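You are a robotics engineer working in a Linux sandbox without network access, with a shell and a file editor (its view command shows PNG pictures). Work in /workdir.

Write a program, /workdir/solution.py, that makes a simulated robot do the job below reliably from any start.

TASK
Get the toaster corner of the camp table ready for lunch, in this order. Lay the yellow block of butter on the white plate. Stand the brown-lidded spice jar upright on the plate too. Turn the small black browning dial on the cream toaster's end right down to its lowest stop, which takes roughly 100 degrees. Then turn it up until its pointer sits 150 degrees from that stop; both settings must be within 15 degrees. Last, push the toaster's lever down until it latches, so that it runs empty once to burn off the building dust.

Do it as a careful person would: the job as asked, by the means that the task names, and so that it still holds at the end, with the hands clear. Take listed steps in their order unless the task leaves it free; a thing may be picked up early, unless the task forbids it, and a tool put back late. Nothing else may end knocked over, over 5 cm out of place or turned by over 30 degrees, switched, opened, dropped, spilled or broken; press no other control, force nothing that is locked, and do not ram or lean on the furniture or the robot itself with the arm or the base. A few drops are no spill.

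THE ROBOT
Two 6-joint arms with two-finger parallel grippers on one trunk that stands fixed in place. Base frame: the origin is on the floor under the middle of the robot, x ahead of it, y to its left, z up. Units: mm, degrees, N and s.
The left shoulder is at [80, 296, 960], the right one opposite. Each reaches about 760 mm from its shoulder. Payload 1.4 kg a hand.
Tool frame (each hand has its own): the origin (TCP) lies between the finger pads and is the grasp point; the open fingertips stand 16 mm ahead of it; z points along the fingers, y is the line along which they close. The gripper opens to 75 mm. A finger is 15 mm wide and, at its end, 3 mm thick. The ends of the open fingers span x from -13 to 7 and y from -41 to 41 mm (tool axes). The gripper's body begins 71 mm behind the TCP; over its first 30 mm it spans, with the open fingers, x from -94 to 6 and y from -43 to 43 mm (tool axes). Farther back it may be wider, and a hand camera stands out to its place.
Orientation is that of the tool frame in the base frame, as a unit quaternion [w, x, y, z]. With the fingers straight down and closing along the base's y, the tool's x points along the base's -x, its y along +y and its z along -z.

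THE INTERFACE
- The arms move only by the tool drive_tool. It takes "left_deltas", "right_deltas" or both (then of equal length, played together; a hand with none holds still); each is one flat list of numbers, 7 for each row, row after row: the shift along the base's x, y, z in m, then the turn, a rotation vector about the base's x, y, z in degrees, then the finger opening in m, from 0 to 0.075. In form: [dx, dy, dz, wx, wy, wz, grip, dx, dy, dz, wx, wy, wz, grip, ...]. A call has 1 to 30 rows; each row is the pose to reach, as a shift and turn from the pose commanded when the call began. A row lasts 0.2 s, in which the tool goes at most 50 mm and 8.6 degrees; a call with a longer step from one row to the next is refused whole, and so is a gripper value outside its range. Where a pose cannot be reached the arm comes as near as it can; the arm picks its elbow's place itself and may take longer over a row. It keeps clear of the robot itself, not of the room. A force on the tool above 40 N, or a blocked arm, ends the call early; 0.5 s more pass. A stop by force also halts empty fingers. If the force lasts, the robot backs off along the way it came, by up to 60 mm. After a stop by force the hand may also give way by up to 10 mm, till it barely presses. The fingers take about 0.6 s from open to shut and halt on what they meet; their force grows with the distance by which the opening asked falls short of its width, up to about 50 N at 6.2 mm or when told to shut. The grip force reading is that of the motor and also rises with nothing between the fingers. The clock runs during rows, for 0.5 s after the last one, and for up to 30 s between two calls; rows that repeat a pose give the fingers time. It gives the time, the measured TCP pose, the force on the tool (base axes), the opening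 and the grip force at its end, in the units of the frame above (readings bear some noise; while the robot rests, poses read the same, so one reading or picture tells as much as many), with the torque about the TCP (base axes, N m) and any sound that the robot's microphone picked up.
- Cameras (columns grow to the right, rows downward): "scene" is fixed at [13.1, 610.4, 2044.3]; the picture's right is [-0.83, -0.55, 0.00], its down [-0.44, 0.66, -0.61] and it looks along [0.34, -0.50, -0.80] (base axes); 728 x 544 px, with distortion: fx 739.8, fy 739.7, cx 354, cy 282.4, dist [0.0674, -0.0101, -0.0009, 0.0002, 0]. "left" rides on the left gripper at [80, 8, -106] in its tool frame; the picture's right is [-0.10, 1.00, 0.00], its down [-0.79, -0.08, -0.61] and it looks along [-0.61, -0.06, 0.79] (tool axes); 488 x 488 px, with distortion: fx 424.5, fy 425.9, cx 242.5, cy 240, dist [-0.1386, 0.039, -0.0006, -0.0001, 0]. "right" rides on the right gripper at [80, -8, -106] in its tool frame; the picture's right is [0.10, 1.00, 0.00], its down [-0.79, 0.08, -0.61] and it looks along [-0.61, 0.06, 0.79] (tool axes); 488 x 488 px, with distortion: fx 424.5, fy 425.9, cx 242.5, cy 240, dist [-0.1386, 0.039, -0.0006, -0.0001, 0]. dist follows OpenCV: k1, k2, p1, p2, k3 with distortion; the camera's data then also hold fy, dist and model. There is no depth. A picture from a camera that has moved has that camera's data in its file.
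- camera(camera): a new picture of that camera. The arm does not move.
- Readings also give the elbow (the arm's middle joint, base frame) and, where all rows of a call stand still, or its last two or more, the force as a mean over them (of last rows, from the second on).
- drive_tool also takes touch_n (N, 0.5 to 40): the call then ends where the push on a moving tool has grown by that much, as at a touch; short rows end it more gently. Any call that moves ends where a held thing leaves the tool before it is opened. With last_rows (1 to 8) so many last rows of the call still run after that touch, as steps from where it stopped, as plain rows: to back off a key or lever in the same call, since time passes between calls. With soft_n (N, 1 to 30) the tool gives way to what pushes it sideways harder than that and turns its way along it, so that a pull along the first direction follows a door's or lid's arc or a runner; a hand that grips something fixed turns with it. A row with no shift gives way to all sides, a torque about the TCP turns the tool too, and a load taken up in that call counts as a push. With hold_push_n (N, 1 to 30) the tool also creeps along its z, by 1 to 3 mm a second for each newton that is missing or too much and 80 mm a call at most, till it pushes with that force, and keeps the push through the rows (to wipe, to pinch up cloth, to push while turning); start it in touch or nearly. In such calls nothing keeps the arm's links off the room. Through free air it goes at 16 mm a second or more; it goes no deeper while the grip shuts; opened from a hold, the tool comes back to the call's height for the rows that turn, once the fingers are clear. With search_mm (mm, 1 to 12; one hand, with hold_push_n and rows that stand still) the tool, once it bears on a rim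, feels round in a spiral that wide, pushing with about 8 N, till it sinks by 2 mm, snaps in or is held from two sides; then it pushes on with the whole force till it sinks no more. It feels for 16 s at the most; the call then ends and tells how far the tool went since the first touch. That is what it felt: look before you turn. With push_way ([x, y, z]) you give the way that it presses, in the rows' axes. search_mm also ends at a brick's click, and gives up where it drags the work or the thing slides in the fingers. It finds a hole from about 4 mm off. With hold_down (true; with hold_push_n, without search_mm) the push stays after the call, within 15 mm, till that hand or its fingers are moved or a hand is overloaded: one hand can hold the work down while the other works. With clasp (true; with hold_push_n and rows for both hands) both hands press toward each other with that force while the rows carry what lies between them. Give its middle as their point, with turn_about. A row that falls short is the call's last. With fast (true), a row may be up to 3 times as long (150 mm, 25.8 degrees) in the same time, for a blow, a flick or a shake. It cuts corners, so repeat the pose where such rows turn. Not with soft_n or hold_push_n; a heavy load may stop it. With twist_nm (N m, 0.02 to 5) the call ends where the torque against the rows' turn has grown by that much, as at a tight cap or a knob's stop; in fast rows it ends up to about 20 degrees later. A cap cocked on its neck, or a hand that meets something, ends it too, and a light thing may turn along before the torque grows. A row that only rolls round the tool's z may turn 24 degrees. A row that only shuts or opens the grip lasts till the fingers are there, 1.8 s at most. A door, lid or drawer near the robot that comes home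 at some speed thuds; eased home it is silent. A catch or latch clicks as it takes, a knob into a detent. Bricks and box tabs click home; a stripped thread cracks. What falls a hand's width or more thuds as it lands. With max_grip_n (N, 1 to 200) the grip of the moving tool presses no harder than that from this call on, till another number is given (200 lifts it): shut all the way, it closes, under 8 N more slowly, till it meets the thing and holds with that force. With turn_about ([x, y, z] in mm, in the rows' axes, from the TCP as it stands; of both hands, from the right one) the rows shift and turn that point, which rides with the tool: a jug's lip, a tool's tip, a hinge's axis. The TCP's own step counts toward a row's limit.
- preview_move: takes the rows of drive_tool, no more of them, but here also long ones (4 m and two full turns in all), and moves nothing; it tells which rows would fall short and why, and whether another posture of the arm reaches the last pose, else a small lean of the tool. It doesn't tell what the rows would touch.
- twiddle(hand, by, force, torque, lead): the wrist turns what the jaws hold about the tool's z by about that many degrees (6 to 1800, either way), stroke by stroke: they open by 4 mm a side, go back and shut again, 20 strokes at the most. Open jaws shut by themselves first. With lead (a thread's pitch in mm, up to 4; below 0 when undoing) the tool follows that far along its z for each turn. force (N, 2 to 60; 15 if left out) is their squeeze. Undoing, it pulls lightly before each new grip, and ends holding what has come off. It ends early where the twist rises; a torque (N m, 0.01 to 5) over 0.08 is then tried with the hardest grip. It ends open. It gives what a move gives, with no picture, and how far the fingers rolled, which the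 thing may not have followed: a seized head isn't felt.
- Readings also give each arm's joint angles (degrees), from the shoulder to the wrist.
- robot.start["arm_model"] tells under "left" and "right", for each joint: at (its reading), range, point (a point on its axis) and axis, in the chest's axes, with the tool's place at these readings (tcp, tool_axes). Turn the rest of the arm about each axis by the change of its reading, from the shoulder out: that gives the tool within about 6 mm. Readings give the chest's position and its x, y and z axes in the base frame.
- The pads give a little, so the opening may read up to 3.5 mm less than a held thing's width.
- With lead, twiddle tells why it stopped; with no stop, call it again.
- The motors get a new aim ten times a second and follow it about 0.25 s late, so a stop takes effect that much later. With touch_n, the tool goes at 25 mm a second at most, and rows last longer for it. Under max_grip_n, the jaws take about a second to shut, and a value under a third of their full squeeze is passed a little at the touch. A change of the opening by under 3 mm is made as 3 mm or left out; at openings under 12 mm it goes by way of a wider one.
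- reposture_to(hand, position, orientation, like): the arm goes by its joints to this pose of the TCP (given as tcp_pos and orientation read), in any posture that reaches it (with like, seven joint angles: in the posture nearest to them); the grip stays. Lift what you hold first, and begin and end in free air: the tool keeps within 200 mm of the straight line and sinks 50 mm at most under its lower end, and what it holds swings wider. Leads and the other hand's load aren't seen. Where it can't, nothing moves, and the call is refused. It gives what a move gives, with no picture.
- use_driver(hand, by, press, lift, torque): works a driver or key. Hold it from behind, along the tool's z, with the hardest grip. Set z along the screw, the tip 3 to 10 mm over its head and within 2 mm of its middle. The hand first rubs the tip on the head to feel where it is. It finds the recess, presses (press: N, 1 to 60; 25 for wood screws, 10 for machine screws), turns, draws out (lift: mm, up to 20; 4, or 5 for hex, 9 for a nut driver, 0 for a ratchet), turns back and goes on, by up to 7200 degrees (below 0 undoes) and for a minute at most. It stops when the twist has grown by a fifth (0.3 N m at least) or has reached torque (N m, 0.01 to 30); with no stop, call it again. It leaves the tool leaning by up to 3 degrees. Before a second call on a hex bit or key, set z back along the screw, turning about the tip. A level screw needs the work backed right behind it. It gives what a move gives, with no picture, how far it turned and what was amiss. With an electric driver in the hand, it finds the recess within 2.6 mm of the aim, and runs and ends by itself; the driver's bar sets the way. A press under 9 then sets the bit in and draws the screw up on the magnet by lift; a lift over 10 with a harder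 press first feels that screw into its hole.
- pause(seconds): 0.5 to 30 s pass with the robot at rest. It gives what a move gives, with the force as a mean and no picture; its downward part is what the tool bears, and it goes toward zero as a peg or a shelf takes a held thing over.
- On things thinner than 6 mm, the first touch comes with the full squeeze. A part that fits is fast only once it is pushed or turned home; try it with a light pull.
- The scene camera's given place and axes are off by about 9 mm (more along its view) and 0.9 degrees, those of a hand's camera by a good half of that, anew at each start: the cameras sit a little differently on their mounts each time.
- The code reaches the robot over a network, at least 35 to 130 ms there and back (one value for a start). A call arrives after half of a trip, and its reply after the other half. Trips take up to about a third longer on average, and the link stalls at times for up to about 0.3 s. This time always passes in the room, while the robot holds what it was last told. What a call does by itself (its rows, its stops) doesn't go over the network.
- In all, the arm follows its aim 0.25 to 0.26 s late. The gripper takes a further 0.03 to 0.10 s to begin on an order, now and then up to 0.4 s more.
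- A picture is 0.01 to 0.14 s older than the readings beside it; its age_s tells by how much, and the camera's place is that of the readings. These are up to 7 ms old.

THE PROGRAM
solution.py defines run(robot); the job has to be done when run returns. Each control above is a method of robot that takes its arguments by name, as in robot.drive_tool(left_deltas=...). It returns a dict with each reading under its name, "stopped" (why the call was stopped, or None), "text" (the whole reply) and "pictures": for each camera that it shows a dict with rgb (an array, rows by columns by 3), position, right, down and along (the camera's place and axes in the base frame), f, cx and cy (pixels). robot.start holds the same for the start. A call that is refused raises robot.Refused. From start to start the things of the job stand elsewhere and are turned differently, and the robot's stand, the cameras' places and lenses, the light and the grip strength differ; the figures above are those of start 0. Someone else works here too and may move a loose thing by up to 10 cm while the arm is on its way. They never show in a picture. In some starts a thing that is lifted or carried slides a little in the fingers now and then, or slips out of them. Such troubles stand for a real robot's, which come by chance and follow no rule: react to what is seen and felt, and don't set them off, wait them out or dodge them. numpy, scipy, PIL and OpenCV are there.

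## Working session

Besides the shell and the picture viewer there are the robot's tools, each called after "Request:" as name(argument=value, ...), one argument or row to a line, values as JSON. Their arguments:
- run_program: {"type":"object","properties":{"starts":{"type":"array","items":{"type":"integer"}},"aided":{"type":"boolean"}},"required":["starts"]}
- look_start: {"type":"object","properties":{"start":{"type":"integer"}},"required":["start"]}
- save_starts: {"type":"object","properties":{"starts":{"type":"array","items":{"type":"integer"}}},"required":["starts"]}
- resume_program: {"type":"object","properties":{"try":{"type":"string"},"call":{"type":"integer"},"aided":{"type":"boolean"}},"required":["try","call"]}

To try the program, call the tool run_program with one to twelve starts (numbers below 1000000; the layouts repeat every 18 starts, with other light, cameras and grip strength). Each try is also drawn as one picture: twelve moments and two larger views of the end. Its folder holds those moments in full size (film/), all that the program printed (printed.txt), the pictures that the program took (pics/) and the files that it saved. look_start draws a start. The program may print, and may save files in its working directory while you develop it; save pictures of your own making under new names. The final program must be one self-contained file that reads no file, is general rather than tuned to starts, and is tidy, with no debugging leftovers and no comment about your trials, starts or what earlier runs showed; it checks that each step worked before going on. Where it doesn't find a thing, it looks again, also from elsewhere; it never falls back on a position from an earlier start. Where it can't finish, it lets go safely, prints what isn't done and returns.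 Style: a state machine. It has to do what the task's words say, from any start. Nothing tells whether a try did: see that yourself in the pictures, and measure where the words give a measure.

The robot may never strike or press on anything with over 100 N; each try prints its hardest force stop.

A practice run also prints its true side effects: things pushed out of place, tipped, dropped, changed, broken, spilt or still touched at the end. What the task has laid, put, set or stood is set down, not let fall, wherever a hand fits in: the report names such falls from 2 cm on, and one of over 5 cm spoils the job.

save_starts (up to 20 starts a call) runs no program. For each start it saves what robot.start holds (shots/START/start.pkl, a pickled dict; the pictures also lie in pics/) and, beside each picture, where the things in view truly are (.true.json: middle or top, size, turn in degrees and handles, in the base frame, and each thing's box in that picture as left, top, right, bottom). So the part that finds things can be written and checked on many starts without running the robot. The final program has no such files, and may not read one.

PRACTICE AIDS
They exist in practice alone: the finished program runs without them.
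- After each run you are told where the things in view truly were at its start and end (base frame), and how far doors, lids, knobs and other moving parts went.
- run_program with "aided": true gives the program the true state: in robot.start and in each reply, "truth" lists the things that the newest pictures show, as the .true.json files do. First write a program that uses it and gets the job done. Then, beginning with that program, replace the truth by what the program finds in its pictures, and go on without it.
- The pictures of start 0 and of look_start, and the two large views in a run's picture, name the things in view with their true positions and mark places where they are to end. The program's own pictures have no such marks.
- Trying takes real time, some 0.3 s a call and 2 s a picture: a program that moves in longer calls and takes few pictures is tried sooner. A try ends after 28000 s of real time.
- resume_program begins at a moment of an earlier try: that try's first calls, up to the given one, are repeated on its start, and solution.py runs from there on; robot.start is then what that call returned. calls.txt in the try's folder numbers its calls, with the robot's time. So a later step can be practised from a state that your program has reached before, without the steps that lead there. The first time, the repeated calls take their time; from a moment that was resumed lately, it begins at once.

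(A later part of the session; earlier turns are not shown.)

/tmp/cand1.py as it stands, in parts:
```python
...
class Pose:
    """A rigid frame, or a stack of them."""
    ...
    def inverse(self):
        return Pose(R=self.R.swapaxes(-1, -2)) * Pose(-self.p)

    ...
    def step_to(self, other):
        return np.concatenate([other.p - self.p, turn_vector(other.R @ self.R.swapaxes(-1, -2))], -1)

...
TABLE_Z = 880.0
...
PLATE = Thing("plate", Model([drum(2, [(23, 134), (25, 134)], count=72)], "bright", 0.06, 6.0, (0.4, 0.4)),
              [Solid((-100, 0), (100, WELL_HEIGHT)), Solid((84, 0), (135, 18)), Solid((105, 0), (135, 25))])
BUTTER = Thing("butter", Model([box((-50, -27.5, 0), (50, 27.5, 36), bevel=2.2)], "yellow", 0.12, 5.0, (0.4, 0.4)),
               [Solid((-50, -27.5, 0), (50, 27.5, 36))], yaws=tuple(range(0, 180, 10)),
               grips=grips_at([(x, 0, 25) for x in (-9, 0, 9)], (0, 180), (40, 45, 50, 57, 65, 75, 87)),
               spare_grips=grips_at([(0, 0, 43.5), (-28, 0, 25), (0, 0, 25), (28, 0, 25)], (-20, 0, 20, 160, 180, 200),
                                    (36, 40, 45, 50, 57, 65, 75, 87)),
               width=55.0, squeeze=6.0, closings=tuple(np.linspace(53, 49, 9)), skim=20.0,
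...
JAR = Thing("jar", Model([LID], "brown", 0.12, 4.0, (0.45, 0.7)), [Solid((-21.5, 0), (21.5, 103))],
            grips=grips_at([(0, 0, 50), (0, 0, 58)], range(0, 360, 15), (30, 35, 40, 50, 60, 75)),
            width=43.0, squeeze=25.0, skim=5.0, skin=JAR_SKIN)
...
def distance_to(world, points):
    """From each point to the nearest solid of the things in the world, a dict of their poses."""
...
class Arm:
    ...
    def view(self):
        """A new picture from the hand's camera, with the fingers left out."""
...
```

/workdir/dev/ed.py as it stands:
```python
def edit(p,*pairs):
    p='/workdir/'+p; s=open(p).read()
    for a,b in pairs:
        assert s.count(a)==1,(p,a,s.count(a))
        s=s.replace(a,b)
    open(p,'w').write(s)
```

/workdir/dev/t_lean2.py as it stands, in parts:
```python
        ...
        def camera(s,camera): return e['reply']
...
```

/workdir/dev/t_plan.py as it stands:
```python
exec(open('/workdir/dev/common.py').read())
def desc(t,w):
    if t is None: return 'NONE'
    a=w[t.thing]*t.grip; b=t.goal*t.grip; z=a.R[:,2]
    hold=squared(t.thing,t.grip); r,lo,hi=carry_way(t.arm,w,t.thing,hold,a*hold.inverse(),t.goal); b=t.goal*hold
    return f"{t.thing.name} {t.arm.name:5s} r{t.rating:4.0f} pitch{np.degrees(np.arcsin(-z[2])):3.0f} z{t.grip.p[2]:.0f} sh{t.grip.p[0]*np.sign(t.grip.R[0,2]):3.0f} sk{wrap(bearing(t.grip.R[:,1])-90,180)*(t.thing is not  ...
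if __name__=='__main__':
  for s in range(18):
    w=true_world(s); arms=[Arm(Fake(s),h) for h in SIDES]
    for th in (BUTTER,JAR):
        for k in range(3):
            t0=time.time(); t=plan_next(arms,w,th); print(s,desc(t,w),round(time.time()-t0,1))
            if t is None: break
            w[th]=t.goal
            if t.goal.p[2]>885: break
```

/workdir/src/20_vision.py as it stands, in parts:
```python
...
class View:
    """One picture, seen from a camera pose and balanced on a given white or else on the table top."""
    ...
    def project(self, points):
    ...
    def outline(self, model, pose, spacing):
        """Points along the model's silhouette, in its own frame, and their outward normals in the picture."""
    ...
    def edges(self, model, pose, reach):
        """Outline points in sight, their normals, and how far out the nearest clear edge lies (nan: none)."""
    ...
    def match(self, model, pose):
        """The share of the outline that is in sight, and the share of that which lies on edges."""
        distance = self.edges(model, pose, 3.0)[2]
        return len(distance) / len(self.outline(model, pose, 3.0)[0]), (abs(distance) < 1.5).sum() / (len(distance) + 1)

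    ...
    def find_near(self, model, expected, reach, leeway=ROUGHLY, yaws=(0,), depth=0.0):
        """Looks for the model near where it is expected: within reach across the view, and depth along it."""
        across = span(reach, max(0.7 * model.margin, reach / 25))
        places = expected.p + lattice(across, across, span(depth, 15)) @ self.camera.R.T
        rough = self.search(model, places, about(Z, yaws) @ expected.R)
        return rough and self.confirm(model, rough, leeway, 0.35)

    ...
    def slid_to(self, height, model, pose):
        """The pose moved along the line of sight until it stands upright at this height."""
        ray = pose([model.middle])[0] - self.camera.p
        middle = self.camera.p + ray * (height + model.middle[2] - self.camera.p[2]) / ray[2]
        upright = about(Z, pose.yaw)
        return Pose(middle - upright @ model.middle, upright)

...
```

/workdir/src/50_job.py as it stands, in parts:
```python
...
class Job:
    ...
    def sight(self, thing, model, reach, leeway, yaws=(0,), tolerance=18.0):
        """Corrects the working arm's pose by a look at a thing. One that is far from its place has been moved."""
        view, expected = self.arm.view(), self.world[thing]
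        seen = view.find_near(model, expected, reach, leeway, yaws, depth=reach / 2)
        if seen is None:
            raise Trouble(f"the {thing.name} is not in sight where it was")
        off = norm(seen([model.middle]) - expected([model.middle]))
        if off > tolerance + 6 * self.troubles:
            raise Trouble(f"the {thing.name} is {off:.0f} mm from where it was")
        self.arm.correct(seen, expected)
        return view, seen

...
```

```bash
cd /workdir && cat dev/overlay.py; COLS=3 python3 dev/overlay.py runs/051_start1047 /tmp/o.png 21 24 35 40 56 61; cat src/20_vision.py
```

```text
exec(open('/workdir/dev/common.py').read())
# overlay.py RUN OUT calls... : pictures with the fitted outlines
L=pickle.load(open(sys.argv[1]+'/log.pkl','rb')); tiles=[]
for i in map(int,sys.argv[3:]):
    e=L[i-1]; pic=list(e['reply']['pictures'].values())[0]; S=2 if pic['rgb'].shape[1]<600 else 2
    im=cv2.resize(np.ascontiguousarray(pic['rgb']).astype(np.uint8),None,fx=S,fy=S,interpolation=cv2.INTER_CUBIC)
    for parts,col,con,pose,cam,hid in e.get('fits',[]):
        v=View(pic,Pose(*cam),e.get('white')); v.hidden=hid
        for c in cv2.findContours(cv2.resize(hid,None,fx=S,fy=S),cv2.RETR_LIST,cv2.CHAIN_APPROX_SIMPLE)[0]: cv2.polylines(im,[c],True,(0,0,255),1)
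        if pose:
            m=Model(parts,col,con,3); P=Pose(*pose); pts,n,d=v.edges(m,P,3.0)
            for q,dd in zip(v.project(P(pts)),d): cv2.circle(im,tuple(((q+0.5)*S).astype(int)),1,(0,255,0) if abs(dd)<1.5 else (255,0,0),-1)
    cv2.putText(im,str(i),(5,25),0,0.9,(255,0,255),2); tiles.append(im)
h=max(t.shape[0] for t in tiles); w=max(t.shape[1] for t in tiles); n=min(len(tiles),int(__import__('os').environ.get('COLS',2)))
M=np.zeros((h*((len(tiles)+n-1)//n),w*n,3),np.uint8)
for k,t in enumerate(tiles): M[k//n*h:k//n*h+t.shape[0],k%n*w:k%n*w+t.shape[1]]=t
f=min(1,1500/M.shape[1]); cv2.imwrite(sys.argv[2],cv2.resize(M,None,fx=f,fy=f,interpolation=cv2.INTER_AREA)[...,::-1])
# ---------------------------------------------------------------------------- seeing

ROUGHLY = (30, 30, 10, 0.7, 0.7, 15)    # how far a fit may shift and turn a thing that lies on the table


def sample(image, pixels):
    """The image's values at rows of sub-pixel places; nan outside it."""
    return cv2.remap(image, np.asarray(pixels, np.float32), None, cv2.INTER_LINEAR,
                     borderMode=cv2.BORDER_CONSTANT, borderValue=np.nan)


def camera_of(picture):
    u, _, vt = np.linalg.svd(np.c_[picture["right"], picture["down"], picture["along"]])
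    return Pose(picture["position"], u @ vt)


class View:
    """One picture, seen from a camera pose and balanced on a given white or else on the table top."""

    def __init__(self, picture, camera, white=None):
        self.camera = camera
        self.focal = np.array([picture["f"], picture.get("fy", picture["f"])])
        self.centre = np.array([picture["cx"], picture["cy"]])
        self.lens = picture.get("dist", np.zeros(5))
        rgb = cv2.GaussianBlur(np.asarray(picture["rgb"], np.float32), (0, 0), 0.7)
        self.white = self._table_colour(rgb) if white is None else white
        self.rgb = rgb / self.white
        self.hidden = np.zeros(rgb.shape[:2], np.uint8)
        self.grazing = False

    def can_place(self, thing):
        """Whether it tells where such a thing lies; a grazing view misleads about the small ones."""
        return not (self.grazing and thing.grips)

    def project(self, points):
        q = (points - self.camera.p) @ self.camera.R
        depth = np.maximum(q[..., 2], 1.0)
        x, y = q[..., 0] / depth, q[..., 1] / depth
        r2 = np.minimum(x * x + y * y, 1.5)
        k1, k2, p1, p2, k3 = self.lens
        gain = 1 + r2 * (k1 + r2 * (k2 + r2 * k3))
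        return np.stack([x * gain + 2 * p1 * x * y + p2 * (r2 + 2 * x * x),
                         y * gain + 2 * p2 * x * y + p1 * (r2 + 2 * y * y)], -1) * self.focal + self.centre

    def _table_colour(self, rgb):
        spots = self.project(lattice(np.arange(380, 900, 6), np.arange(-270, 270, 6), [TABLE_Z]))
        spots = spots[((spots > 0) & (spots < np.array(rgb.shape[1::-1]) - 1)).all(1)].astype(int)
        for colours in (rgb[spots[:, 1], spots[:, 0]], rgb[::4, ::4].reshape(-1, 3)):
            pale = colours[(colours.min(1) > 0.62 * colours.max(1)) & (colours.mean(1) > 90)]
            if len(pale) > 300:
                level = pale.mean(1, keepdims=True)
                return np.median(pale / level, axis=0) * np.median(level)
        return np.full(3, 170, np.float32)

    def hide(self, bodies):
        """Leaves what lies behind these convex bodies out of all fits."""
        for points in bodies:
            hull = cv2.convexHull(self.project(points).astype(np.int32))
            cv2.fillConvexPoly(self.hidden, hull, 1)
            cv2.polylines(self.hidden, [hull], True, 1, 5)

    @cached_property
    def colours(self):
        r, g, b = cv2.split(self.rgb)
        return {"bright": (r + g + b) / 3, "dark": -(r + g + b) / 3, "brown": 1.6 * (r - g - 0.15 * b),
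                "yellow": (g - b - abs(r - g)) / (np.maximum(r, g) + 0.15)}

    def colour(self, name):
        return np.where(self.hidden, np.nan, self.colours[name]).astype(np.float32)

    def outline(self, model, pose, spacing):
        """Points along the model's silhouette, in its own frame, and their outward normals in the picture."""
        points, tangents = [], []
        for part in model.parts:
            pixels = self.project(pose(part))
            first = cv2.convexHull(pixels.astype(np.float32), returnPoints=False)[:, 0]
            second = np.roll(first, -1)
            marks = np.r_[0, np.cumsum(norm(pixels[second] - pixels[first], axis=1) + 1e-6)]
            count = int(np.clip(marks[-1] / spacing, 16, 600 / spacing))
            places = np.interp((np.arange(count) + 0.5) * marks[-1] / count, marks, np.arange(len(marks)))
            side = places.astype(int)
            tangents.append(part[second[side]] - part[first[side]])
            points.append(part[first[side]] + tangents[-1] * (places - side)[:, None])
        points, tangents = np.vstack(points), np.vstack(tangents)
        run = self.project(pose(points + 0.01 * tangents)) - self.project(pose(points))
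        return points, run[:, ::-1] * [1, -1] / (norm(run, axis=1, keepdims=True) + 1e-9)

    def search(self, model, places, turns):
        """The pose, of all places and turns, whose outline shows the most contrast."""
        image, best, best_score = self.colour(model.colour), None, 0.0
        for R in turns:
            points, normals = self.outline(model, Pose(np.median(places, axis=0), R), 8.0)
            outward = model.margin * normals @ self.camera.R.T[:2]
            inside, outside = (sample(image, self.project(places[:, None] + points @ R.T + way * outward))
                               for way in (-1, 1))
            scores = np.nan_to_num(np.clip((inside - outside) / model.contrast, -1, 1.3)).mean(1)
            if scores.max() > best_score:
                best, best_score = Pose(places[scores.argmax()], R), scores.max()
        return best

    def edges(self, model, pose, reach):
        """Outline points in sight, their normals, and how far out the nearest clear edge lies (nan: none)."""
        points, normals = self.outline(model, pose, 3.0)
        offsets = span(reach + 2, 0.5)
        rays = self.project(pose(points))[:, None] + normals[:, None] * offsets[:, None]
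        profiles = sample(self.colour(model.colour), rays)
        in_sight = np.isfinite(profiles).all(1)
        steps, offsets = (profiles[:, :-6] - profiles[:, 6:])[in_sight], offsets[3:-3]
        crests = (steps[:, 1:-1] >= np.maximum(steps[:, :-2], steps[:, 2:])) * steps[:, 1:-1]
        peak = 1 + (crests * (1 - 0.5 * (offsets[1:-1] / reach) ** 2)).argmax(1)
        before, at, after = (steps[np.arange(len(steps)), peak + k] for k in (-1, 0, 1))
        clear = (at > 0.4 * model.contrast) & (at >= before) & (at >= after)
        distance = offsets[peak] + 0.25 * (before - after) / np.minimum(before - 2 * at + after, -1e-6)
        return points[in_sight], normals[in_sight], np.where(clear, distance, np.nan)

    def fit(self, model, prior, leeway, pull=1.5):
        """Draws the outline onto the edges; leeway is how far each of six freedoms may stray from prior."""
        scale = self.focal[0] / norm(prior.p - self.camera.p)
        stiffness, step = (1.5 / np.array(leeway, float)) ** 2, np.zeros(6)
        for reach in np.round(np.linspace(max(pull * model.margin * scale, 4), 3, 6)):
            points, normals, distance = self.edges(model, prior.nudged(step), reach)
            clear = np.isfinite(distance)
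            points, normals = points[clear], normals[clear]
            targets = self.project(prior.nudged(step)(points)) + normals * distance[clear, None]
            for _ in range(3):
                probes = prior.nudged(step + 0.01 * np.eye(7, 6, -1))
                offs = ((self.project(probes(points)) - targets) * normals).sum(-1)
                slopes = (offs[1:] - offs[0]) / 0.01
                weighted = slopes / (1 + (3 * offs[0] / reach) ** 2)
                step -= np.linalg.solve(weighted @ slopes.T + np.diag(stiffness), weighted @ offs[0] + stiffness * step)
        return prior.nudged(step)

    def match(self, model, pose):
        """The share of the outline that is in sight, and the share of that which lies on edges."""
        distance = self.edges(model, pose, 3.0)[2]
        return len(distance) / len(self.outline(model, pose, 3.0)[0]), (abs(distance) < 1.5).sum() / (len(distance) + 1)

    def confirm(self, model, rough, leeway, in_sight):
        """The model's fitted pose, or None unless enough of its outline is in sight and lies on edges."""
        wide, narrow = (self.fit(model, rough, leeway, pull) for pull in (1.5, 0.4))   # a glint can draw the wide fit
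        pose = narrow if self.match(model, narrow)[1] > self.match(model, wide)[1] + 0.1 else wide
        seen, matched = self.match(model, pose)
        needed = np.interp(norm(pose.p - self.camera.p), (200, 400), model.agreement) + 0.3 * (1 - seen)
        return pose if seen >= in_sight and matched >= needed else None

    def find_near(self, model, expected, reach, leeway=ROUGHLY, yaws=(0,), depth=0.0):
        """Looks for the model near where it is expected: within reach across the view, and depth along it."""
        across = span(reach, max(0.7 * model.margin, reach / 25))
        places = expected.p + lattice(across, across, span(depth, 15)) @ self.camera.R.T
        rough = self.search(model, places, about(Z, yaws) @ expected.R)
        return rough and self.confirm(model, rough, leeway, 0.35)

    def find_among(self, places, thing, leeway=ROUGHLY):
        """Looks for a thing at all these places; its pose is as the fit gives it, not set on the table."""
        if thing.grips:
            tint = cv2.dilate(np.nan_to_num(self.colour(thing.model.colour), nan=1.0), np.ones((7, 7)))
            places = places[sample(tint, self.project(places + thing.model.middle)[None])[0] > thing.model.contrast]
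        rough = self.search(thing.model, places, about(Z, thing.yaws)) if len(places) else None
        if rough and thing is FALLEN_JAR:
            rough, leeway = self.turned_to_body(rough), (*leeway[:5], 2)
        return rough and self.confirm(thing.model, rough, leeway, 0.7 if thing in JARS else 0.45)

    def tie(self, model, pose):
        """Moves the camera until it sees the model at this pose, and tells whether it does."""
        for reach in (70, 15):
            seen = self.find_near(model, pose, reach, (40, 40, 25, 4, 4, 1))
            if seen is None:
                return False
            self.camera = pose * seen.inverse() * self.camera
        return True

    def turned_to_body(self, pose):
        """The fallen jar's pose turned about its lid until its glass body covers the most edges."""
        edges = cv2.morphologyEx(self.colours["bright"], cv2.MORPH_GRADIENT, np.ones((3, 3)))
        edges = cv2.morphologyEx(np.where(self.hidden, 0, edges.clip(0, 0.18)), cv2.MORPH_CLOSE, np.ones((5, 5)))
        edges = cv2.GaussianBlur(edges, (0, 0), 3 * self.focal[0] / norm(pose.p - self.camera.p))
        body = LYING(drum(2, [(height, 17) for height in range(2, 80, 6)], count=8))
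        poses = Pose(pose.p, about(Z, np.arange(0, 360, 2)))
        return poses[np.nan_to_num(sample(edges, self.project(poses(body)))).mean(1).argmax()]

    def slid_to(self, height, model, pose):
        """The pose moved along the line of sight until it stands upright at this height."""
        ray = pose([model.middle])[0] - self.camera.p
        middle = self.camera.p + ray * (height + model.middle[2] - self.camera.p[2]) / ray[2]
        upright = about(Z, pose.yaw)
        return Pose(middle - upright @ model.middle, upright)

    def pointer(self, toaster):
        """The angle of the dial's white mark, clockwise from the top as seen from outside, or None."""
        angles = np.arange(0, 360, 2.0)
        mark = lattice([-DIAL_DEPTH], (-0.5, 0, 0.5), np.arange(4.0, 9.0, 0.5))
        spots = (toaster * DIAL * Pose(R=about(X, angles)))(mark)
        levels = np.nan_to_num(sample(self.colour("bright"), self.project(spots))).mean(1)
        floor = np.median(levels)
        if levels.max() - floor < 0.15:
            return None
        near = abs(wrap(angles - angles[levels.argmax()])) < 25
        weights = near * np.maximum(levels - (levels.max() + floor) / 2, 0)
        return bearing(weights @ about(Z, angles)[..., 0])
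```

View /tmp/o.png

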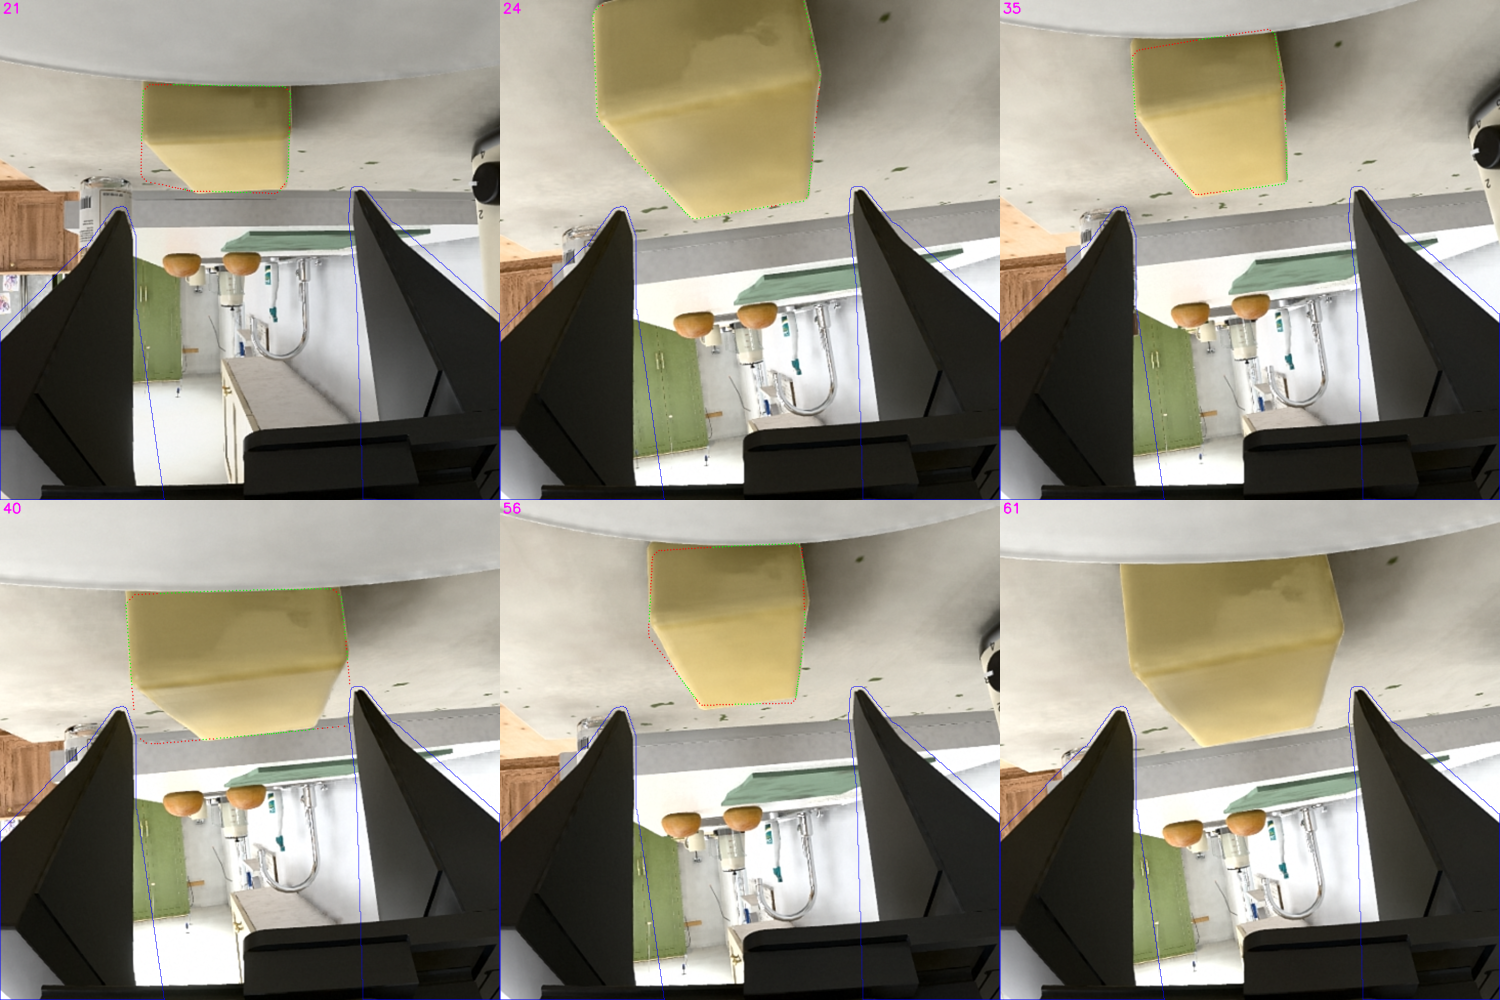

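```bash
cd /workdir && cat dev/common.py | head -40; cat dev/replay.py; ls runs | wc -l; ls runs/*/log.pkl | wc -l; nproc; du -sh runs
```

```text
import sys,pickle,json,time,glob
exec(''.join(open(f).read() for f in sorted(glob.glob('/workdir/src/*.py')) if f.split('/')[-1][:2]<=__import__('os').environ.get('UPTO','99')))
np.set_printoptions(precision=1,suppress=True,linewidth=220)
class Fake:
    def __init__(s,n): s.start=pickle.load(open(f'/workdir/shots/{n}/start.pkl','rb'))
    class Refused(Exception): pass
def true_world(s):
    T={t['name']:t for t in json.load(open(f'/workdir/shots/{s}/pics/000_scene.true.json'))['things']}
    f=lambda c,y=0: Pose((c[0],c[1],880),about(Z,float(y)))
    t=f(np.array(T['toaster lever']['handles'][0])+[14.3,-30,0])
    return {TABLE:t,FURNITURE:t,TOASTER:t,LEVER:t,PLATE:f(T['dinner plate']['centre']),BUTTER:f(T['butter']['centre'],T['butter']['yaw']),JAR:f(T['lid']['centre'])}
exec(open('/workdir/dev/t_plan.py').read().split("if __name__")[0])
import os
class Stop(BaseException): pass
class Replay:
    class Refused(Exception): pass
    def __init__(s,run,upto):
        s.L=pickle.load(open(f'/workdir/runs/{run}/log.pkl','rb')); s.i=0; s.upto=upto
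        f=f'/workdir/runs/{run}/start.pkl'
        s.start=pickle.load(open(f if os.path.exists(f) else f"/workdir/shots/{run.split('start')[1]}/start.pkl",'rb'))
    def __getattr__(s,name):
        def call(**kw):
            while s.i<len(s.L) and 'held' in s.L[s.i]: s.i+=1
            if s.i>=s.upto: raise Stop()
            e=s.L[s.i]; s.i+=1
            assert e['call']==name,(s.i,name,e['call'])
            return e['reply']
        return call
def replay(run,upto,state=None):
    """Runs until call upto has been answered and then, if given, until that state begins."""
    job=Job(Replay(run,upto))
    if state:
        f=getattr(job,state)
        def g():
            if job.robot.i>=upto: raise Stop()
            return f()
        setattr(job,state,g)
    try: job.run()
    except Stop: pass
    return job
146
125
2
11G	runs
```

```bash
cd /workdir && cat > dev/t_occl.py <<'EOF'
exec(open('/workdir/dev/common.py').read())
import os,re
# gathers the hand-camera sights of the butter and the jar from recorded runs
out=[]
for f in sorted(glob.glob('/workdir/runs/*/log.pkl')):
    run=f.split('/')[-2]
    if int(run[:3])<int(sys.argv[1]): continue
    try: L=pickle.load(open(f,'rb'))
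    except Exception as e: print(run,e); continue
    W={}
    for i,e in enumerate(L):
        for parts,col,con,pose,cam,hid in e.get('fits',[]):
            pics=e['reply'].get('pictures') or {}
            if not pics or e['call']!='camera': continue
            name,pic=list(pics.items())[0]
            if name=='scene':
                if pose is None: continue
                th={'bright':PLATE,'yellow':BUTTER,'brown':JAR}.get(col)
                if th is None or (th is JAR and np.vstack(parts)[:,2].min()<50): continue
                v=View.__new__(View); v.camera=Pose(*cam)
                P=v.slid_to(TABLE_Z,th.model,Pose(*pose)); W[th.name]=(P.p,P.R)
            elif col in('yellow','brown') and 'held' not in e and 'plate' in W and np.vstack(parts)[:,2].min()>(50 if col=='brown' else -1):
                out.append(dict(run=run,call=i+1,col=col,pic=pic,cam=cam,hid=np.packbits(hid>0),white=e.get('white'),pose=pose,W=dict(W)))
print(len(out)); pickle.dump(out,open('/tmp/sights.pkl','wb'))
EOF
time python3 dev/t_occl.py 36; ls -la /tmp/sights.pkl
```

```text
271
-rw-r--r-- 1 agent agent 202000783 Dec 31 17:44 /tmp/sights.pkl
real	0m4.256s
user	0m1.306s
sys	0m2.696s
```

```bash
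cd /workdir && cat > dev/t_occl2.py <<'EOF'
exec(open('/workdir/dev/common.py').read())
S=pickle.load(open('/tmp/sights.pkl','rb'))
def mk(s):
    v=View(s['pic'],Pose(*s['cam']),s['white']); v.hidden=np.unpackbits(s['hid'])[:488*488].reshape(488,488).copy(); return v
if __name__=='__main__':
  for k,s in enumerate(S):
    th=BUTTER if s['col']=='yellow' else JAR
    if th.name not in s['W']: continue
    v=mk(s); P=Pose(*s['pose']) if s['pose'] else Pose(*s['W'][th.name])
    # camera as corrected by the sight
    E=Pose(*s['W'][th.name]); cam=E*P.inverse()*v.camera if th is BUTTER else v.camera
    pts=E(v.outline(th.model,P,3.0)[0]) if th is BUTTER else P(v.outline(th.model,P,3.0)[0])
    rays=cam.p+(pts-cam.p)[:,None]*np.linspace(0.2,0.9,30)[:,None]
    d=distance_to({PLATE:Pose(*s['W']['plate'])},rays).min(1)
    m=v.match(th.model,P) if s['pose'] else (0,0)
    if m[1]<0.85 or (d<4).any(): print(k,s['run'],s['call'],s['col'],'match',np.round(m,2).tolist(),'near plate %.2f'%(d<4).mean(),'min %.0f'%d.min(), 'cam z %.0f'%(v.camera.p[2]-880))
EOF
time python3 dev/t_occl2.py
```

```text
1 036_start32 23 brown match [1.0, 0.67] near plate 0.00 min 177 cam z 56
5 037_start1000 54 brown match [1.0, 0.75] near plate 0.00 min 220 cam z 71
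7 037_start1001 24 yellow match [1.0, 0.81] near plate 0.00 min 106 cam z 113
9 037_start1001 53 yellow match [0.98, 0.82] near plate 0.00 min 33 cam z 75
14 037_start1002 55 brown match [1.0, 0.79] near plate 0.00 min 244 cam z 74
15 037_start1002 58 brown match [1.0, 0.72] near plate 0.00 min 239 cam z 56
17 037_start1003 23 yellow match [0.99, 0.82] near plate 0.00 min 27 cam z 70
23 037_start1004 55 brown match [1.0, 0.81] near plate 0.00 min 180 cam z 58
27 037_start1005 58 brown match [1.0, 0.78] near plate 0.00 min 118 cam z 71
29 037_start1006 25 yellow match [1.0, 0.75] near plate 0.26 min 0 cam z 75
30 037_start1006 58 yellow match [1.0, 0.7] near plate 0.32 min -7 cam z 108
31 037_start1006 61 yellow match [1.0, 0.59] near plate 0.42 min -9 cam z 78
34 037_start1007 20 brown match [1.0, 0.82] near plate 0.00 min 221 cam z 68
35 037_start1007 24 brown match [1.0, 0.66] near plate 0.00 min 224 cam z 52
37 037_start1007 55 yellow match [0.97, 0.81] near plate 0.00 min 58 cam z 57
38 037_start1007 84 yellow match [0.81, 0.82] near plate 0.00 min 43 cam z 105
39 037_start1007 89 yellow match [1.0, 0.79] near plate 0.00 min 42 cam z 73
43 037_start1008 24 yellow match [0.98, 0.8] near plate 0.00 min 83 cam z 63
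47 037_start1009 23 brown match [1.0, 0.78] near plate 0.00 min 142 cam z 59
49 037_start1009 54 yellow match [1.0, 0.84] near plate 0.00 min 86 cam z 52
52 037_start1010 20 yellow match [0.66, 0.66] near plate 0.00 min 81 cam z 128
54 037_start1010 30 brown match [1.0, 0.84] near plate 0.00 min 248 cam z 70
58 037_start1010 81 yellow match [0.96, 0.72] near plate 0.00 min 133 cam z 63
60 037_start1010 117 yellow match [0.97, 0.67] near plate 0.00 min 33 cam z 75
61 037_start1010 143 yellow match [1.0, 0.73] near plate 0.54 min -12 cam z 144
62 037_start1010 146 yellow match [1.0, 0.8] near plate 0.48 min -12 cam z 109
64 037_start1010 181 brown match [1.0, 0.75] near plate 0.00 min 241 cam z 54
65 037_start1011 21 yellow match [1.0, 0.58] near plate 0.39 min -8 cam z 90
66 037_start1011 24 yellow match [0, 0] near plate 0.46 min -8 cam z 62
67 037_start1011 35 yellow match [1.0, 0.61] near plate 0.40 min -7 cam z 89
68 037_start1011 38 yellow match [1.0, 0.57] near plate 0.41 min -6 cam z 64
69 037_start1011 68 yellow match [1.0, 0.71] near plate 0.27 min -5 cam z 107
70 037_start1011 72 yellow match [1.0, 0.63] near plate 0.39 min -7 cam z 77
71 037_start1011 99 yellow match [1.0, 0.81] near plate 0.00 min 15 cam z 127
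72 037_start1011 102 yellow match [1.0, 0.75] near plate 0.00 min 13 cam z 94
73 037_start1011 119 yellow match [1.0, 0.75] near plate 0.00 min 18 cam z 130
74 037_start1011 122 yellow match [0.98, 0.72] near plate 0.00 min 14 cam z 95
75 037_start1011 153 brown match [1.0, 0.74] near plate 0.00 min 233 cam z 64
76 037_start1011 160 brown match [1.0, 0.71] near plate 0.00 min 238 cam z 45
83 043_start1002 103 brown match [1.0, 0.72] near plate 0.00 min 238 cam z 56
85 043_start1009 23 brown match [1.0, 0.8] near plate 0.00 min 142 cam z 58
87 043_start1009 54 yellow match [1.0, 0.84] near plate 0.00 min 86 cam z 53
89 043_start1009 87 brown match [1.0, 0.82] near plate 0.00 min 259 cam z 60
91 043_start1010 23 yellow match [1.0, 0.81] near plate 0.00 min 83 cam z 94
93 043_start1010 55 yellow match [1.0, 0.76] near plate 0.00 min 35 cam z 76
96 043_start1011 21 yellow match [1.0, 0.68] near plate 0.32 min -4 cam z 108
97 043_start1011 25 yellow match [0.94, 0.49] near plate 0.51 min -10 cam z 74
98 043_start1011 50 yellow match [1.0, 0.73] near plate 0.19 min -8 cam z 105
99 043_start1011 53 yellow match [1.0, 0.62] near plate 0.38 min -11 cam z 73
101 043_start1011 88 brown match [1.0, 0.77] near plate 0.00 min 254 cam z 47
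107 044_start1013 24 yellow match [1.0, 0.78] near plate 0.00 min 26 cam z 82
109 044_start1013 61 brown match [1.0, 0.78] near plate 0.00 min 230 cam z 74
111 044_start1014 23 yellow match [1.0, 0.75] near plate 0.00 min 56 cam z 115
112 044_start1014 51 yellow match [0, 0] near plate 0.00 min 69 cam z 109
115 044_start1014 84 yellow match [0.79, 0.77] near plate 0.00 min 61 cam z 152
116 044_start1014 87 yellow match [1.0, 0.76] near plate 0.00 min 59 cam z 115
117 044_start1014 106 yellow match [1.0, 0.65] near plate 0.00 min 68 cam z 129
118 044_start1014 109 yellow match [1.0, 0.64] near plate 0.00 min 64 cam z 97
120 044_start1014 134 yellow match [1.0, 0.63] near plate 0.00 min 45 cam z 95
122 044_start1014 164 yellow match [1.0, 0.7] near plate 0.00 min 45 cam z 97
124 044_start1014 195 yellow match [1.0, 0.71] near plate 0.00 min 45 cam z 97
126 044_start1015 21 yellow match [1.0, 0.73] near plate 0.00 min 58 cam z 62
128 044_start1015 53 yellow match [1.0, 0.84] near plate 0.00 min 27 cam z 65
129 044_start1015 83 brown match [1.0, 0.84] near plate 0.00 min 217 cam z 69
130 044_start1015 86 brown match [1.0, 0.78] near plate 0.00 min 213 cam z 52
135 044_start1017 20 yellow match [1.0, 0.53] near plate 0.00 min 134 cam z 97
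139 044_start1017 62 brown match [1.0, 0.76] near plate 0.00 min 208 cam z 58
141 044_start1018 23 yellow match [1.0, 0.78] near plate 0.00 min 44 cam z 63
151 044_start1020 58 brown match [1.0, 0.72] near plate 0.00 min 237 cam z 58
152 044_start1021 20 yellow match [1.0, 0.82] near plate 0.00 min 27 cam z 103
153 044_start1021 23 yellow match [1.0, 0.75] near plate 0.00 min 27 cam z 73
155 044_start1021 58 brown match [1.0, 0.67] near plate 0.00 min 101 cam z 54
156 044_start1022 21 yellow match [1.0, 0.81] near plate 0.00 min 42 cam z 94
157 044_start1022 24 yellow match [0.96, 0.68] near plate 0.00 min 42 cam z 63
161 044_start1022 69 brown match [1.0, 0.7] near plate 0.00 min 176 cam z 57
164 044_start1023 52 brown match [1.0, 0.85] near plate 0.00 min 119 cam z 81
165 044_start1023 54 brown match [1.0, 0.69] near plate 0.00 min 111 cam z 58
166 047_start1013 22 yellow match [0.46, 0.63] near plate 0.00 min 38 cam z 113
168 047_start1013 36 yellow match [1.0, 0.82] near plate 0.00 min 24 cam z 83
169 047_start1013 58 yellow match [0.92, 0.43] near plate 0.33 min -8 cam z 134
170 047_start1013 62 yellow match [0, 0] near plate 0.30 min -7 cam z 100
171 047_start1013 75 yellow match [0.74, 0.63] near plate 0.28 min -4 cam z 160
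172 047_start1013 78 yellow match [0, 0] near plate 0.24 min -2 cam z 116
174 047_start1014 24 yellow match [1.0, 0.73] near plate 0.00 min 52 cam z 117
177 047_start1014 73 yellow match [1.0, 0.84] near plate 0.00 min 73 cam z 110
178 047_start1014 76 yellow match [0.98, 0.85] near plate 0.00 min 71 cam z 77
187 047_start1016 71 yellow match [1.0, 1.0] near plate 0.24 min -5 cam z 213
188 047_start1016 74 yellow match [1.0, 0.99] near plate 0.30 min -10 cam z 171
191 047_start1016 118 brown match [1.0, 0.82] near plate 0.00 min 223 cam z 49
198 048_start1025 20 yellow match [1.0, 0.83] near plate 0.00 min 48 cam z 112
199 048_start1025 33 yellow match [1.0, 0.84] near plate 0.00 min 48 cam z 133
200 048_start1025 36 yellow match [0.98, 0.75] near plate 0.00 min 47 cam z 103
202 048_start1025 50 yellow match [1.0, 0.78] near plate 0.00 min 62 cam z 68
204 048_start1025 82 yellow match [1.0, 0.72] near plate 0.00 min 37 cam z 68
206 048_start1025 111 brown match [1.0, 0.78] near plate 0.00 min 224 cam z 59
208 048_start1026 25 yellow match [0.99, 0.74] near plate 0.00 min 91 cam z 70
216 048_start1027 89 brown match [1.0, 0.74] near plate 0.00 min 139 cam z 67
218 048_start1028 23 yellow match [1.0, 0.82] near plate 0.00 min 85 cam z 87
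220 048_start1028 55 yellow match [1.0, 0.82] near plate 0.00 min 28 cam z 78
223 048_start1029 21 yellow match [0.99, 0.84] near plate 0.40 min -8 cam z 71
227 048_start1029 71 brown match [1.0, 0.72] near plate 0.00 min 225 cam z 46
232 048_start1030 66 brown match [1.0, 0.67] near plate 0.00 min 122 cam z 54
234 048_start1031 25 yellow match [1.0, 0.78] near plate 0.00 min 27 cam z 78
236 048_start1031 58 brown match [1.0, 0.82] near plate 0.00 min 232 cam z 62
238 048_start1032 23 yellow match [1.0, 0.71] near plate 0.00 min 56 cam z 119
239 048_start1032 52 yellow match [1.0, 0.78] near plate 0.00 min 69 cam z 114
240 048_start1032 55 yellow match [0.98, 0.82] near plate 0.00 min 68 cam z 81
246 048_start1033 57 yellow match [1.0, 0.77] near plate 0.00 min 36 cam z 69
248 048_start1033 86 brown match [1.0, 0.75] near plate 0.00 min 220 cam z 58
259 051_start1047 21 yellow match [1.0, 0.63] near plate 0.58 min -12 cam z 77
260 051_start1047 24 yellow match [0.72, 0.9] near plate 0.29 min -1 cam z 50
261 051_start1047 35 yellow match [1.0, 0.57] near plate 0.37 min -6 cam z 75
262 051_start1047 40 yellow match [0.9, 0.7] near plate 0.58 min -12 cam z 49
263 051_start1047 56 yellow match [1.0, 0.49] near plate 0.38 min -5 cam z 90
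264 051_start1047 61 yellow match [0, 0] near plate 0.45 min -7 cam z 64
265 051_start1047 77 yellow match [1.0, 0.8] near plate 0.22 min -1 cam z 106
266 051_start1047 81 yellow match [0.92, 0.63] near plate 0.56 min -11 cam z 73
267 051_start1047 97 yellow match [1.0, 0.6] near plate 0.54 min -12 cam z 91
268 051_start1047 101 yellow match [1.0, 0.78] near plate 0.25 min -1 cam z 61
real	0m2.841s
user	0m2.678s
sys	0m0.325s
```

```bash
cd /workdir && python3 - <<'EOF'
exec(open('dev/ed.py').read())
edit('src/20_vision.py',
("""        self.grazing = False

""","""        self.screens = {}   # things that may hide the one sought, with their poses in its frame
        self.grazing = False

"""),
('''        """Points along the model's silhouette, in its own frame, and their outward normals in the picture."""''',
 '''        """Unscreened points along the model's silhouette, in its own frame, and their normals in the picture."""'''),
("""        points, tangents = np.vstack(points), np.vstack(tangents)
""","""        points, tangents = np.vstack(points), np.vstack(tangents)
        rays = points + np.multiply.outer(np.linspace(0.08, 0.7, 16), pose.inverse()([self.camera.p]) - points)
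        clear = distance_to(self.screens, rays).min(0) > 4
        points, tangents = points[clear], tangents[clear]
"""))
edit('src/50_job.py',
("""        view, expected = self.arm.view(), self.world[thing]
""","""        view, expected = self.arm.view(), self.world[thing]
        view.screens = {PLATE: expected.inverse() * self.world[PLATE]}
"""))
EOF
cat > dev/t_occl3.py <<'EOF'
exec(open('/workdir/dev/t_occl2.py').read().split("if __name__")[0])
tiles=[]
for k in map(int,sys.argv[1:]):
    s=S[k]; E=Pose(*s['W']['butter']); row=[]
    first=not(S[k-1]['run']==s['run'] and 0<s['call']-S[k-1]['call']<7)
    for scr in (0,1):
        v=mk(s)
        if scr: v.screens={PLATE:E.inverse()*Pose(*s['W']['plate'])}
        P=v.find_near(BUTTER.model,E,45,(20,20,12,2,2,6),(-8,0,8),depth=22)
        row.append('None' if P is None else f"{np.round(v.match(BUTTER.model,P),2).tolist()} {E.step_to(P)}")
    print(k,s['run'],s['call'],'first' if first else 'second',' | '.join(row))
    im=np.ascontiguousarray(s['pic']['rgb']).astype(np.uint8)[:300].copy()
    if P is not None:
        pts,n,d=v.edges(BUTTER.model,P,3.0)
        for q,dd in zip(v.project(P(pts)),d): cv2.circle(im,tuple((q+0.5).astype(int)),1,(0,200,0) if abs(dd)<1.5 else (255,0,0),-1)
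    cv2.putText(im,str(k),(5,25),0,0.8,(255,0,255),2); tiles.append(im)
while len(tiles)%4: tiles.append(tiles[0]*0)
cv2.imwrite('/tmp/o.png',np.vstack([np.hstack(tiles[i:i+4]) for i in range(0,len(tiles),4)])[...,::-1])
EOF
python3 dev/t_occl3.py 29 30 31 61 62 65 66 67 68 69 70 96 97 98 99 169 170 171 172 187 188 223 259 260 261 262 263 264 265 266 267 268
```

```text
29 037_start1006 25 second [1.0, 0.75] [-1.7 -4.   1.5  0.5 -0.5 -0.4] | [1.0, 0.88] [-1.7 -4.   1.5  0.5 -0.3 -0.4]
30 037_start1006 58 first [1.0, 0.7] [ 1.8  0.8 -2.7 -0.2  0.1  0.9] | [1.0, 0.96] [ 1.8  0.4 -2.7 -0.1  0.4  1. ]
31 037_start1006 61 second [0.99, 0.56] [-2.  -2.1  2.5  0.6  0.8 -0.2] | [0.99, 0.91] [-1.9 -2.4  2.1  0.1  0.6 -0.2]
61 037_start1010 143 first [1.0, 0.74] [-13.6   5.2  11.8  -9.8   5.1  -3.6] | [1.0, 0.98] [-5.9 10.8  7.  -9.2  4.9 -6.5]
62 037_start1010 146 second [1.0, 0.8] [-4.5  5.5 15.5 -7.6  4.   0.7] | [0.96, 0.94] [-4.2  5.6 16.6 -8.4  5.5  0.5]
65 037_start1011 21 first [1.0, 0.58] [ 6.2 -3.  -2.7  2.6 -0.7 -0.8] | [1.0, 0.98] [ 6.3 -3.  -5.2 -0.9 -1.9 -0.5]
66 037_start1011 24 second None | [1.0, 0.96] [-1.3  1.5 -4.5 -3.3 -2.   0.9]
67 037_start1011 35 first [1.0, 0.61] [-0.3  0.2 -0.4  1.  -0.7  0.7] | [1.0, 0.98] [ 0.2 -0.8 -3.7 -3.3 -2.4  0.8]
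68 037_start1011 38 second [1.0, 0.57] [-1.   2.4 -2.  -1.2 -0.1  0.1] | [1.0, 0.97] [-0.7  1.6 -4.2 -4.1 -1.3  0.2]
69 037_start1011 68 first [1.0, 0.71] [ 2.2 -3.9 -1.9 -3.  -1.7  0.3] | [1.0, 0.92] [ 2.2 -4.2 -1.9 -3.1 -1.6  0.4]
70 037_start1011 72 second [1.0, 0.63] [-0.1  0.6  2.  -0.3  0.9  0.1] | [1.0, 0.94] [-0.1  0.7  1.9 -0.4  0.8  0.1]
96 043_start1011 21 first [1.0, 0.68] [ 8.3 -4.5 -4.3  0.5 -2.5 -0.1] | [1.0, 0.96] [ 8.2 -5.1 -5.4 -1.3 -1.9 -0.5]
97 043_start1011 25 second [0.94, 0.49] [-0.9  3.5  4.   5.2  1.9  0.1] | [0.98, 0.97] [-0.6  1.8 -1.3 -1.2 -0.1  0.1]
98 043_start1011 50 first [1.0, 0.73] [ 1.5 -7.7 -4.1 -6.9 -2.6  0.4] | [1.0, 0.89] [ 1.5 -7.9 -4.2 -6.9 -2.6  0.5]
99 043_start1011 53 second [1.0, 0.62] [ 0.1  0.6  3.5  0.4  0.3 -0.4] | [0.98, 0.91] [ 0.2  0.6  3.5  0.4  0.4 -0.3]
169 047_start1013 58 first [0.92, 0.43] [ 2.4 -7.3 -2.6 -3.3 -5.4  8.4] | [0.99, 0.46] [ 0.9 -6.7 -2.9 -3.6 -1.8  5.8]
170 047_start1013 62 second None | None
171 047_start1013 75 first [0.74, 0.63] [  9.5  14.4  13.4  18.5 -12.8  -7.7] | None
172 047_start1013 78 second None | [0.76, 0.88] [ 8.  11.6 -5.1  5.2 -1.7 -1.5]
187 047_start1016 71 first [1.0, 1.0] [ -3.8 -10.2  10.3  -3.8   8.5   6.2] | [1.0, 0.99] [ -3.9 -10.4  10.3  -4.    8.2   6.2]
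188 047_start1016 74 second [1.0, 0.99] [ -6.  -10.9  16.1  -2.2   9.7   0.2] | [1.0, 0.99] [ -6.  -11.1  16.   -2.6   9.5   0.2]
223 048_start1029 21 first [0.99, 0.84] [-51.1 -36.9  -8.9  -1.7  -3.5  -0.5] | [0.98, 0.65] [-39.6  14.6   2.5   1.9  -1.5  -6.7]
259 051_start1047 21 first [1.0, 0.63] [ 6.3 -9.   3.7  8.6 -5.3 -0.3] | [1.0, 0.94] [  7.  -10.7  -3.6  -1.1  -3.    0.7]
260 051_start1047 24 second [0.72, 0.9] [ -1.9   0.1 -17.   -9.2   2.3   1. ] | [1.0, 0.59] [ -1.2  -4.7 -16.6  -8.1   2.8   1.4]
261 051_start1047 35 first [1.0, 0.57] [-0.5 -3.6 -7.6 -4.   0.9  1.9] | [1.0, 0.95] [ -1.2  -5.  -10.3  -8.8   2.1   1.4]
262 051_start1047 40 second [0.9, 0.7] [ -8.    9.1   2.7   3.1   2.  -13.5] | [1.0, 0.92] [ 0.9  5.9 -4.4 -5.3  1.7 -0.7]
263 051_start1047 56 first [1.0, 0.49] [ 2.  -0.8 -1.3 -0.2 -3.6  0. ] | [1.0, 0.95] [-0.6 -0.4 -3.7 -5.3  1.5 -0.8]
264 051_start1047 61 second None | [1.0, 0.98] [-0.3  4.6 -3.9 -5.2  5.3 -0.8]
265 051_start1047 77 first [1.0, 0.8] [-3.   0.5 -3.7 -5.1  4.8 -0.6] | [1.0, 0.95] [-3.   0.5 -3.8 -5.2  4.8 -0.6]
266 051_start1047 81 second [0.92, 0.62] [-6.2  1.2  8.6  7.7  0.1 -9.4] | [1.0, 0.92] [-0.   0.3  2.2 -0.4  0.9  0.1]
267 051_start1047 97 first [1.0, 0.6] [ 1.5  0.7  8.2  9.2 -3.8  0.3] | [1.0, 0.98] [ 0.3 -0.6  1.9 -0.   0.2  0.2]
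268 051_start1047 101 second [0.99, 0.78] [ -1.2   0.1 -14.1  -9.2   4.2  -0.3] | [1.0, 0.94] [ -1.2   0.1 -14.1  -9.2   4.2  -0.3]
```

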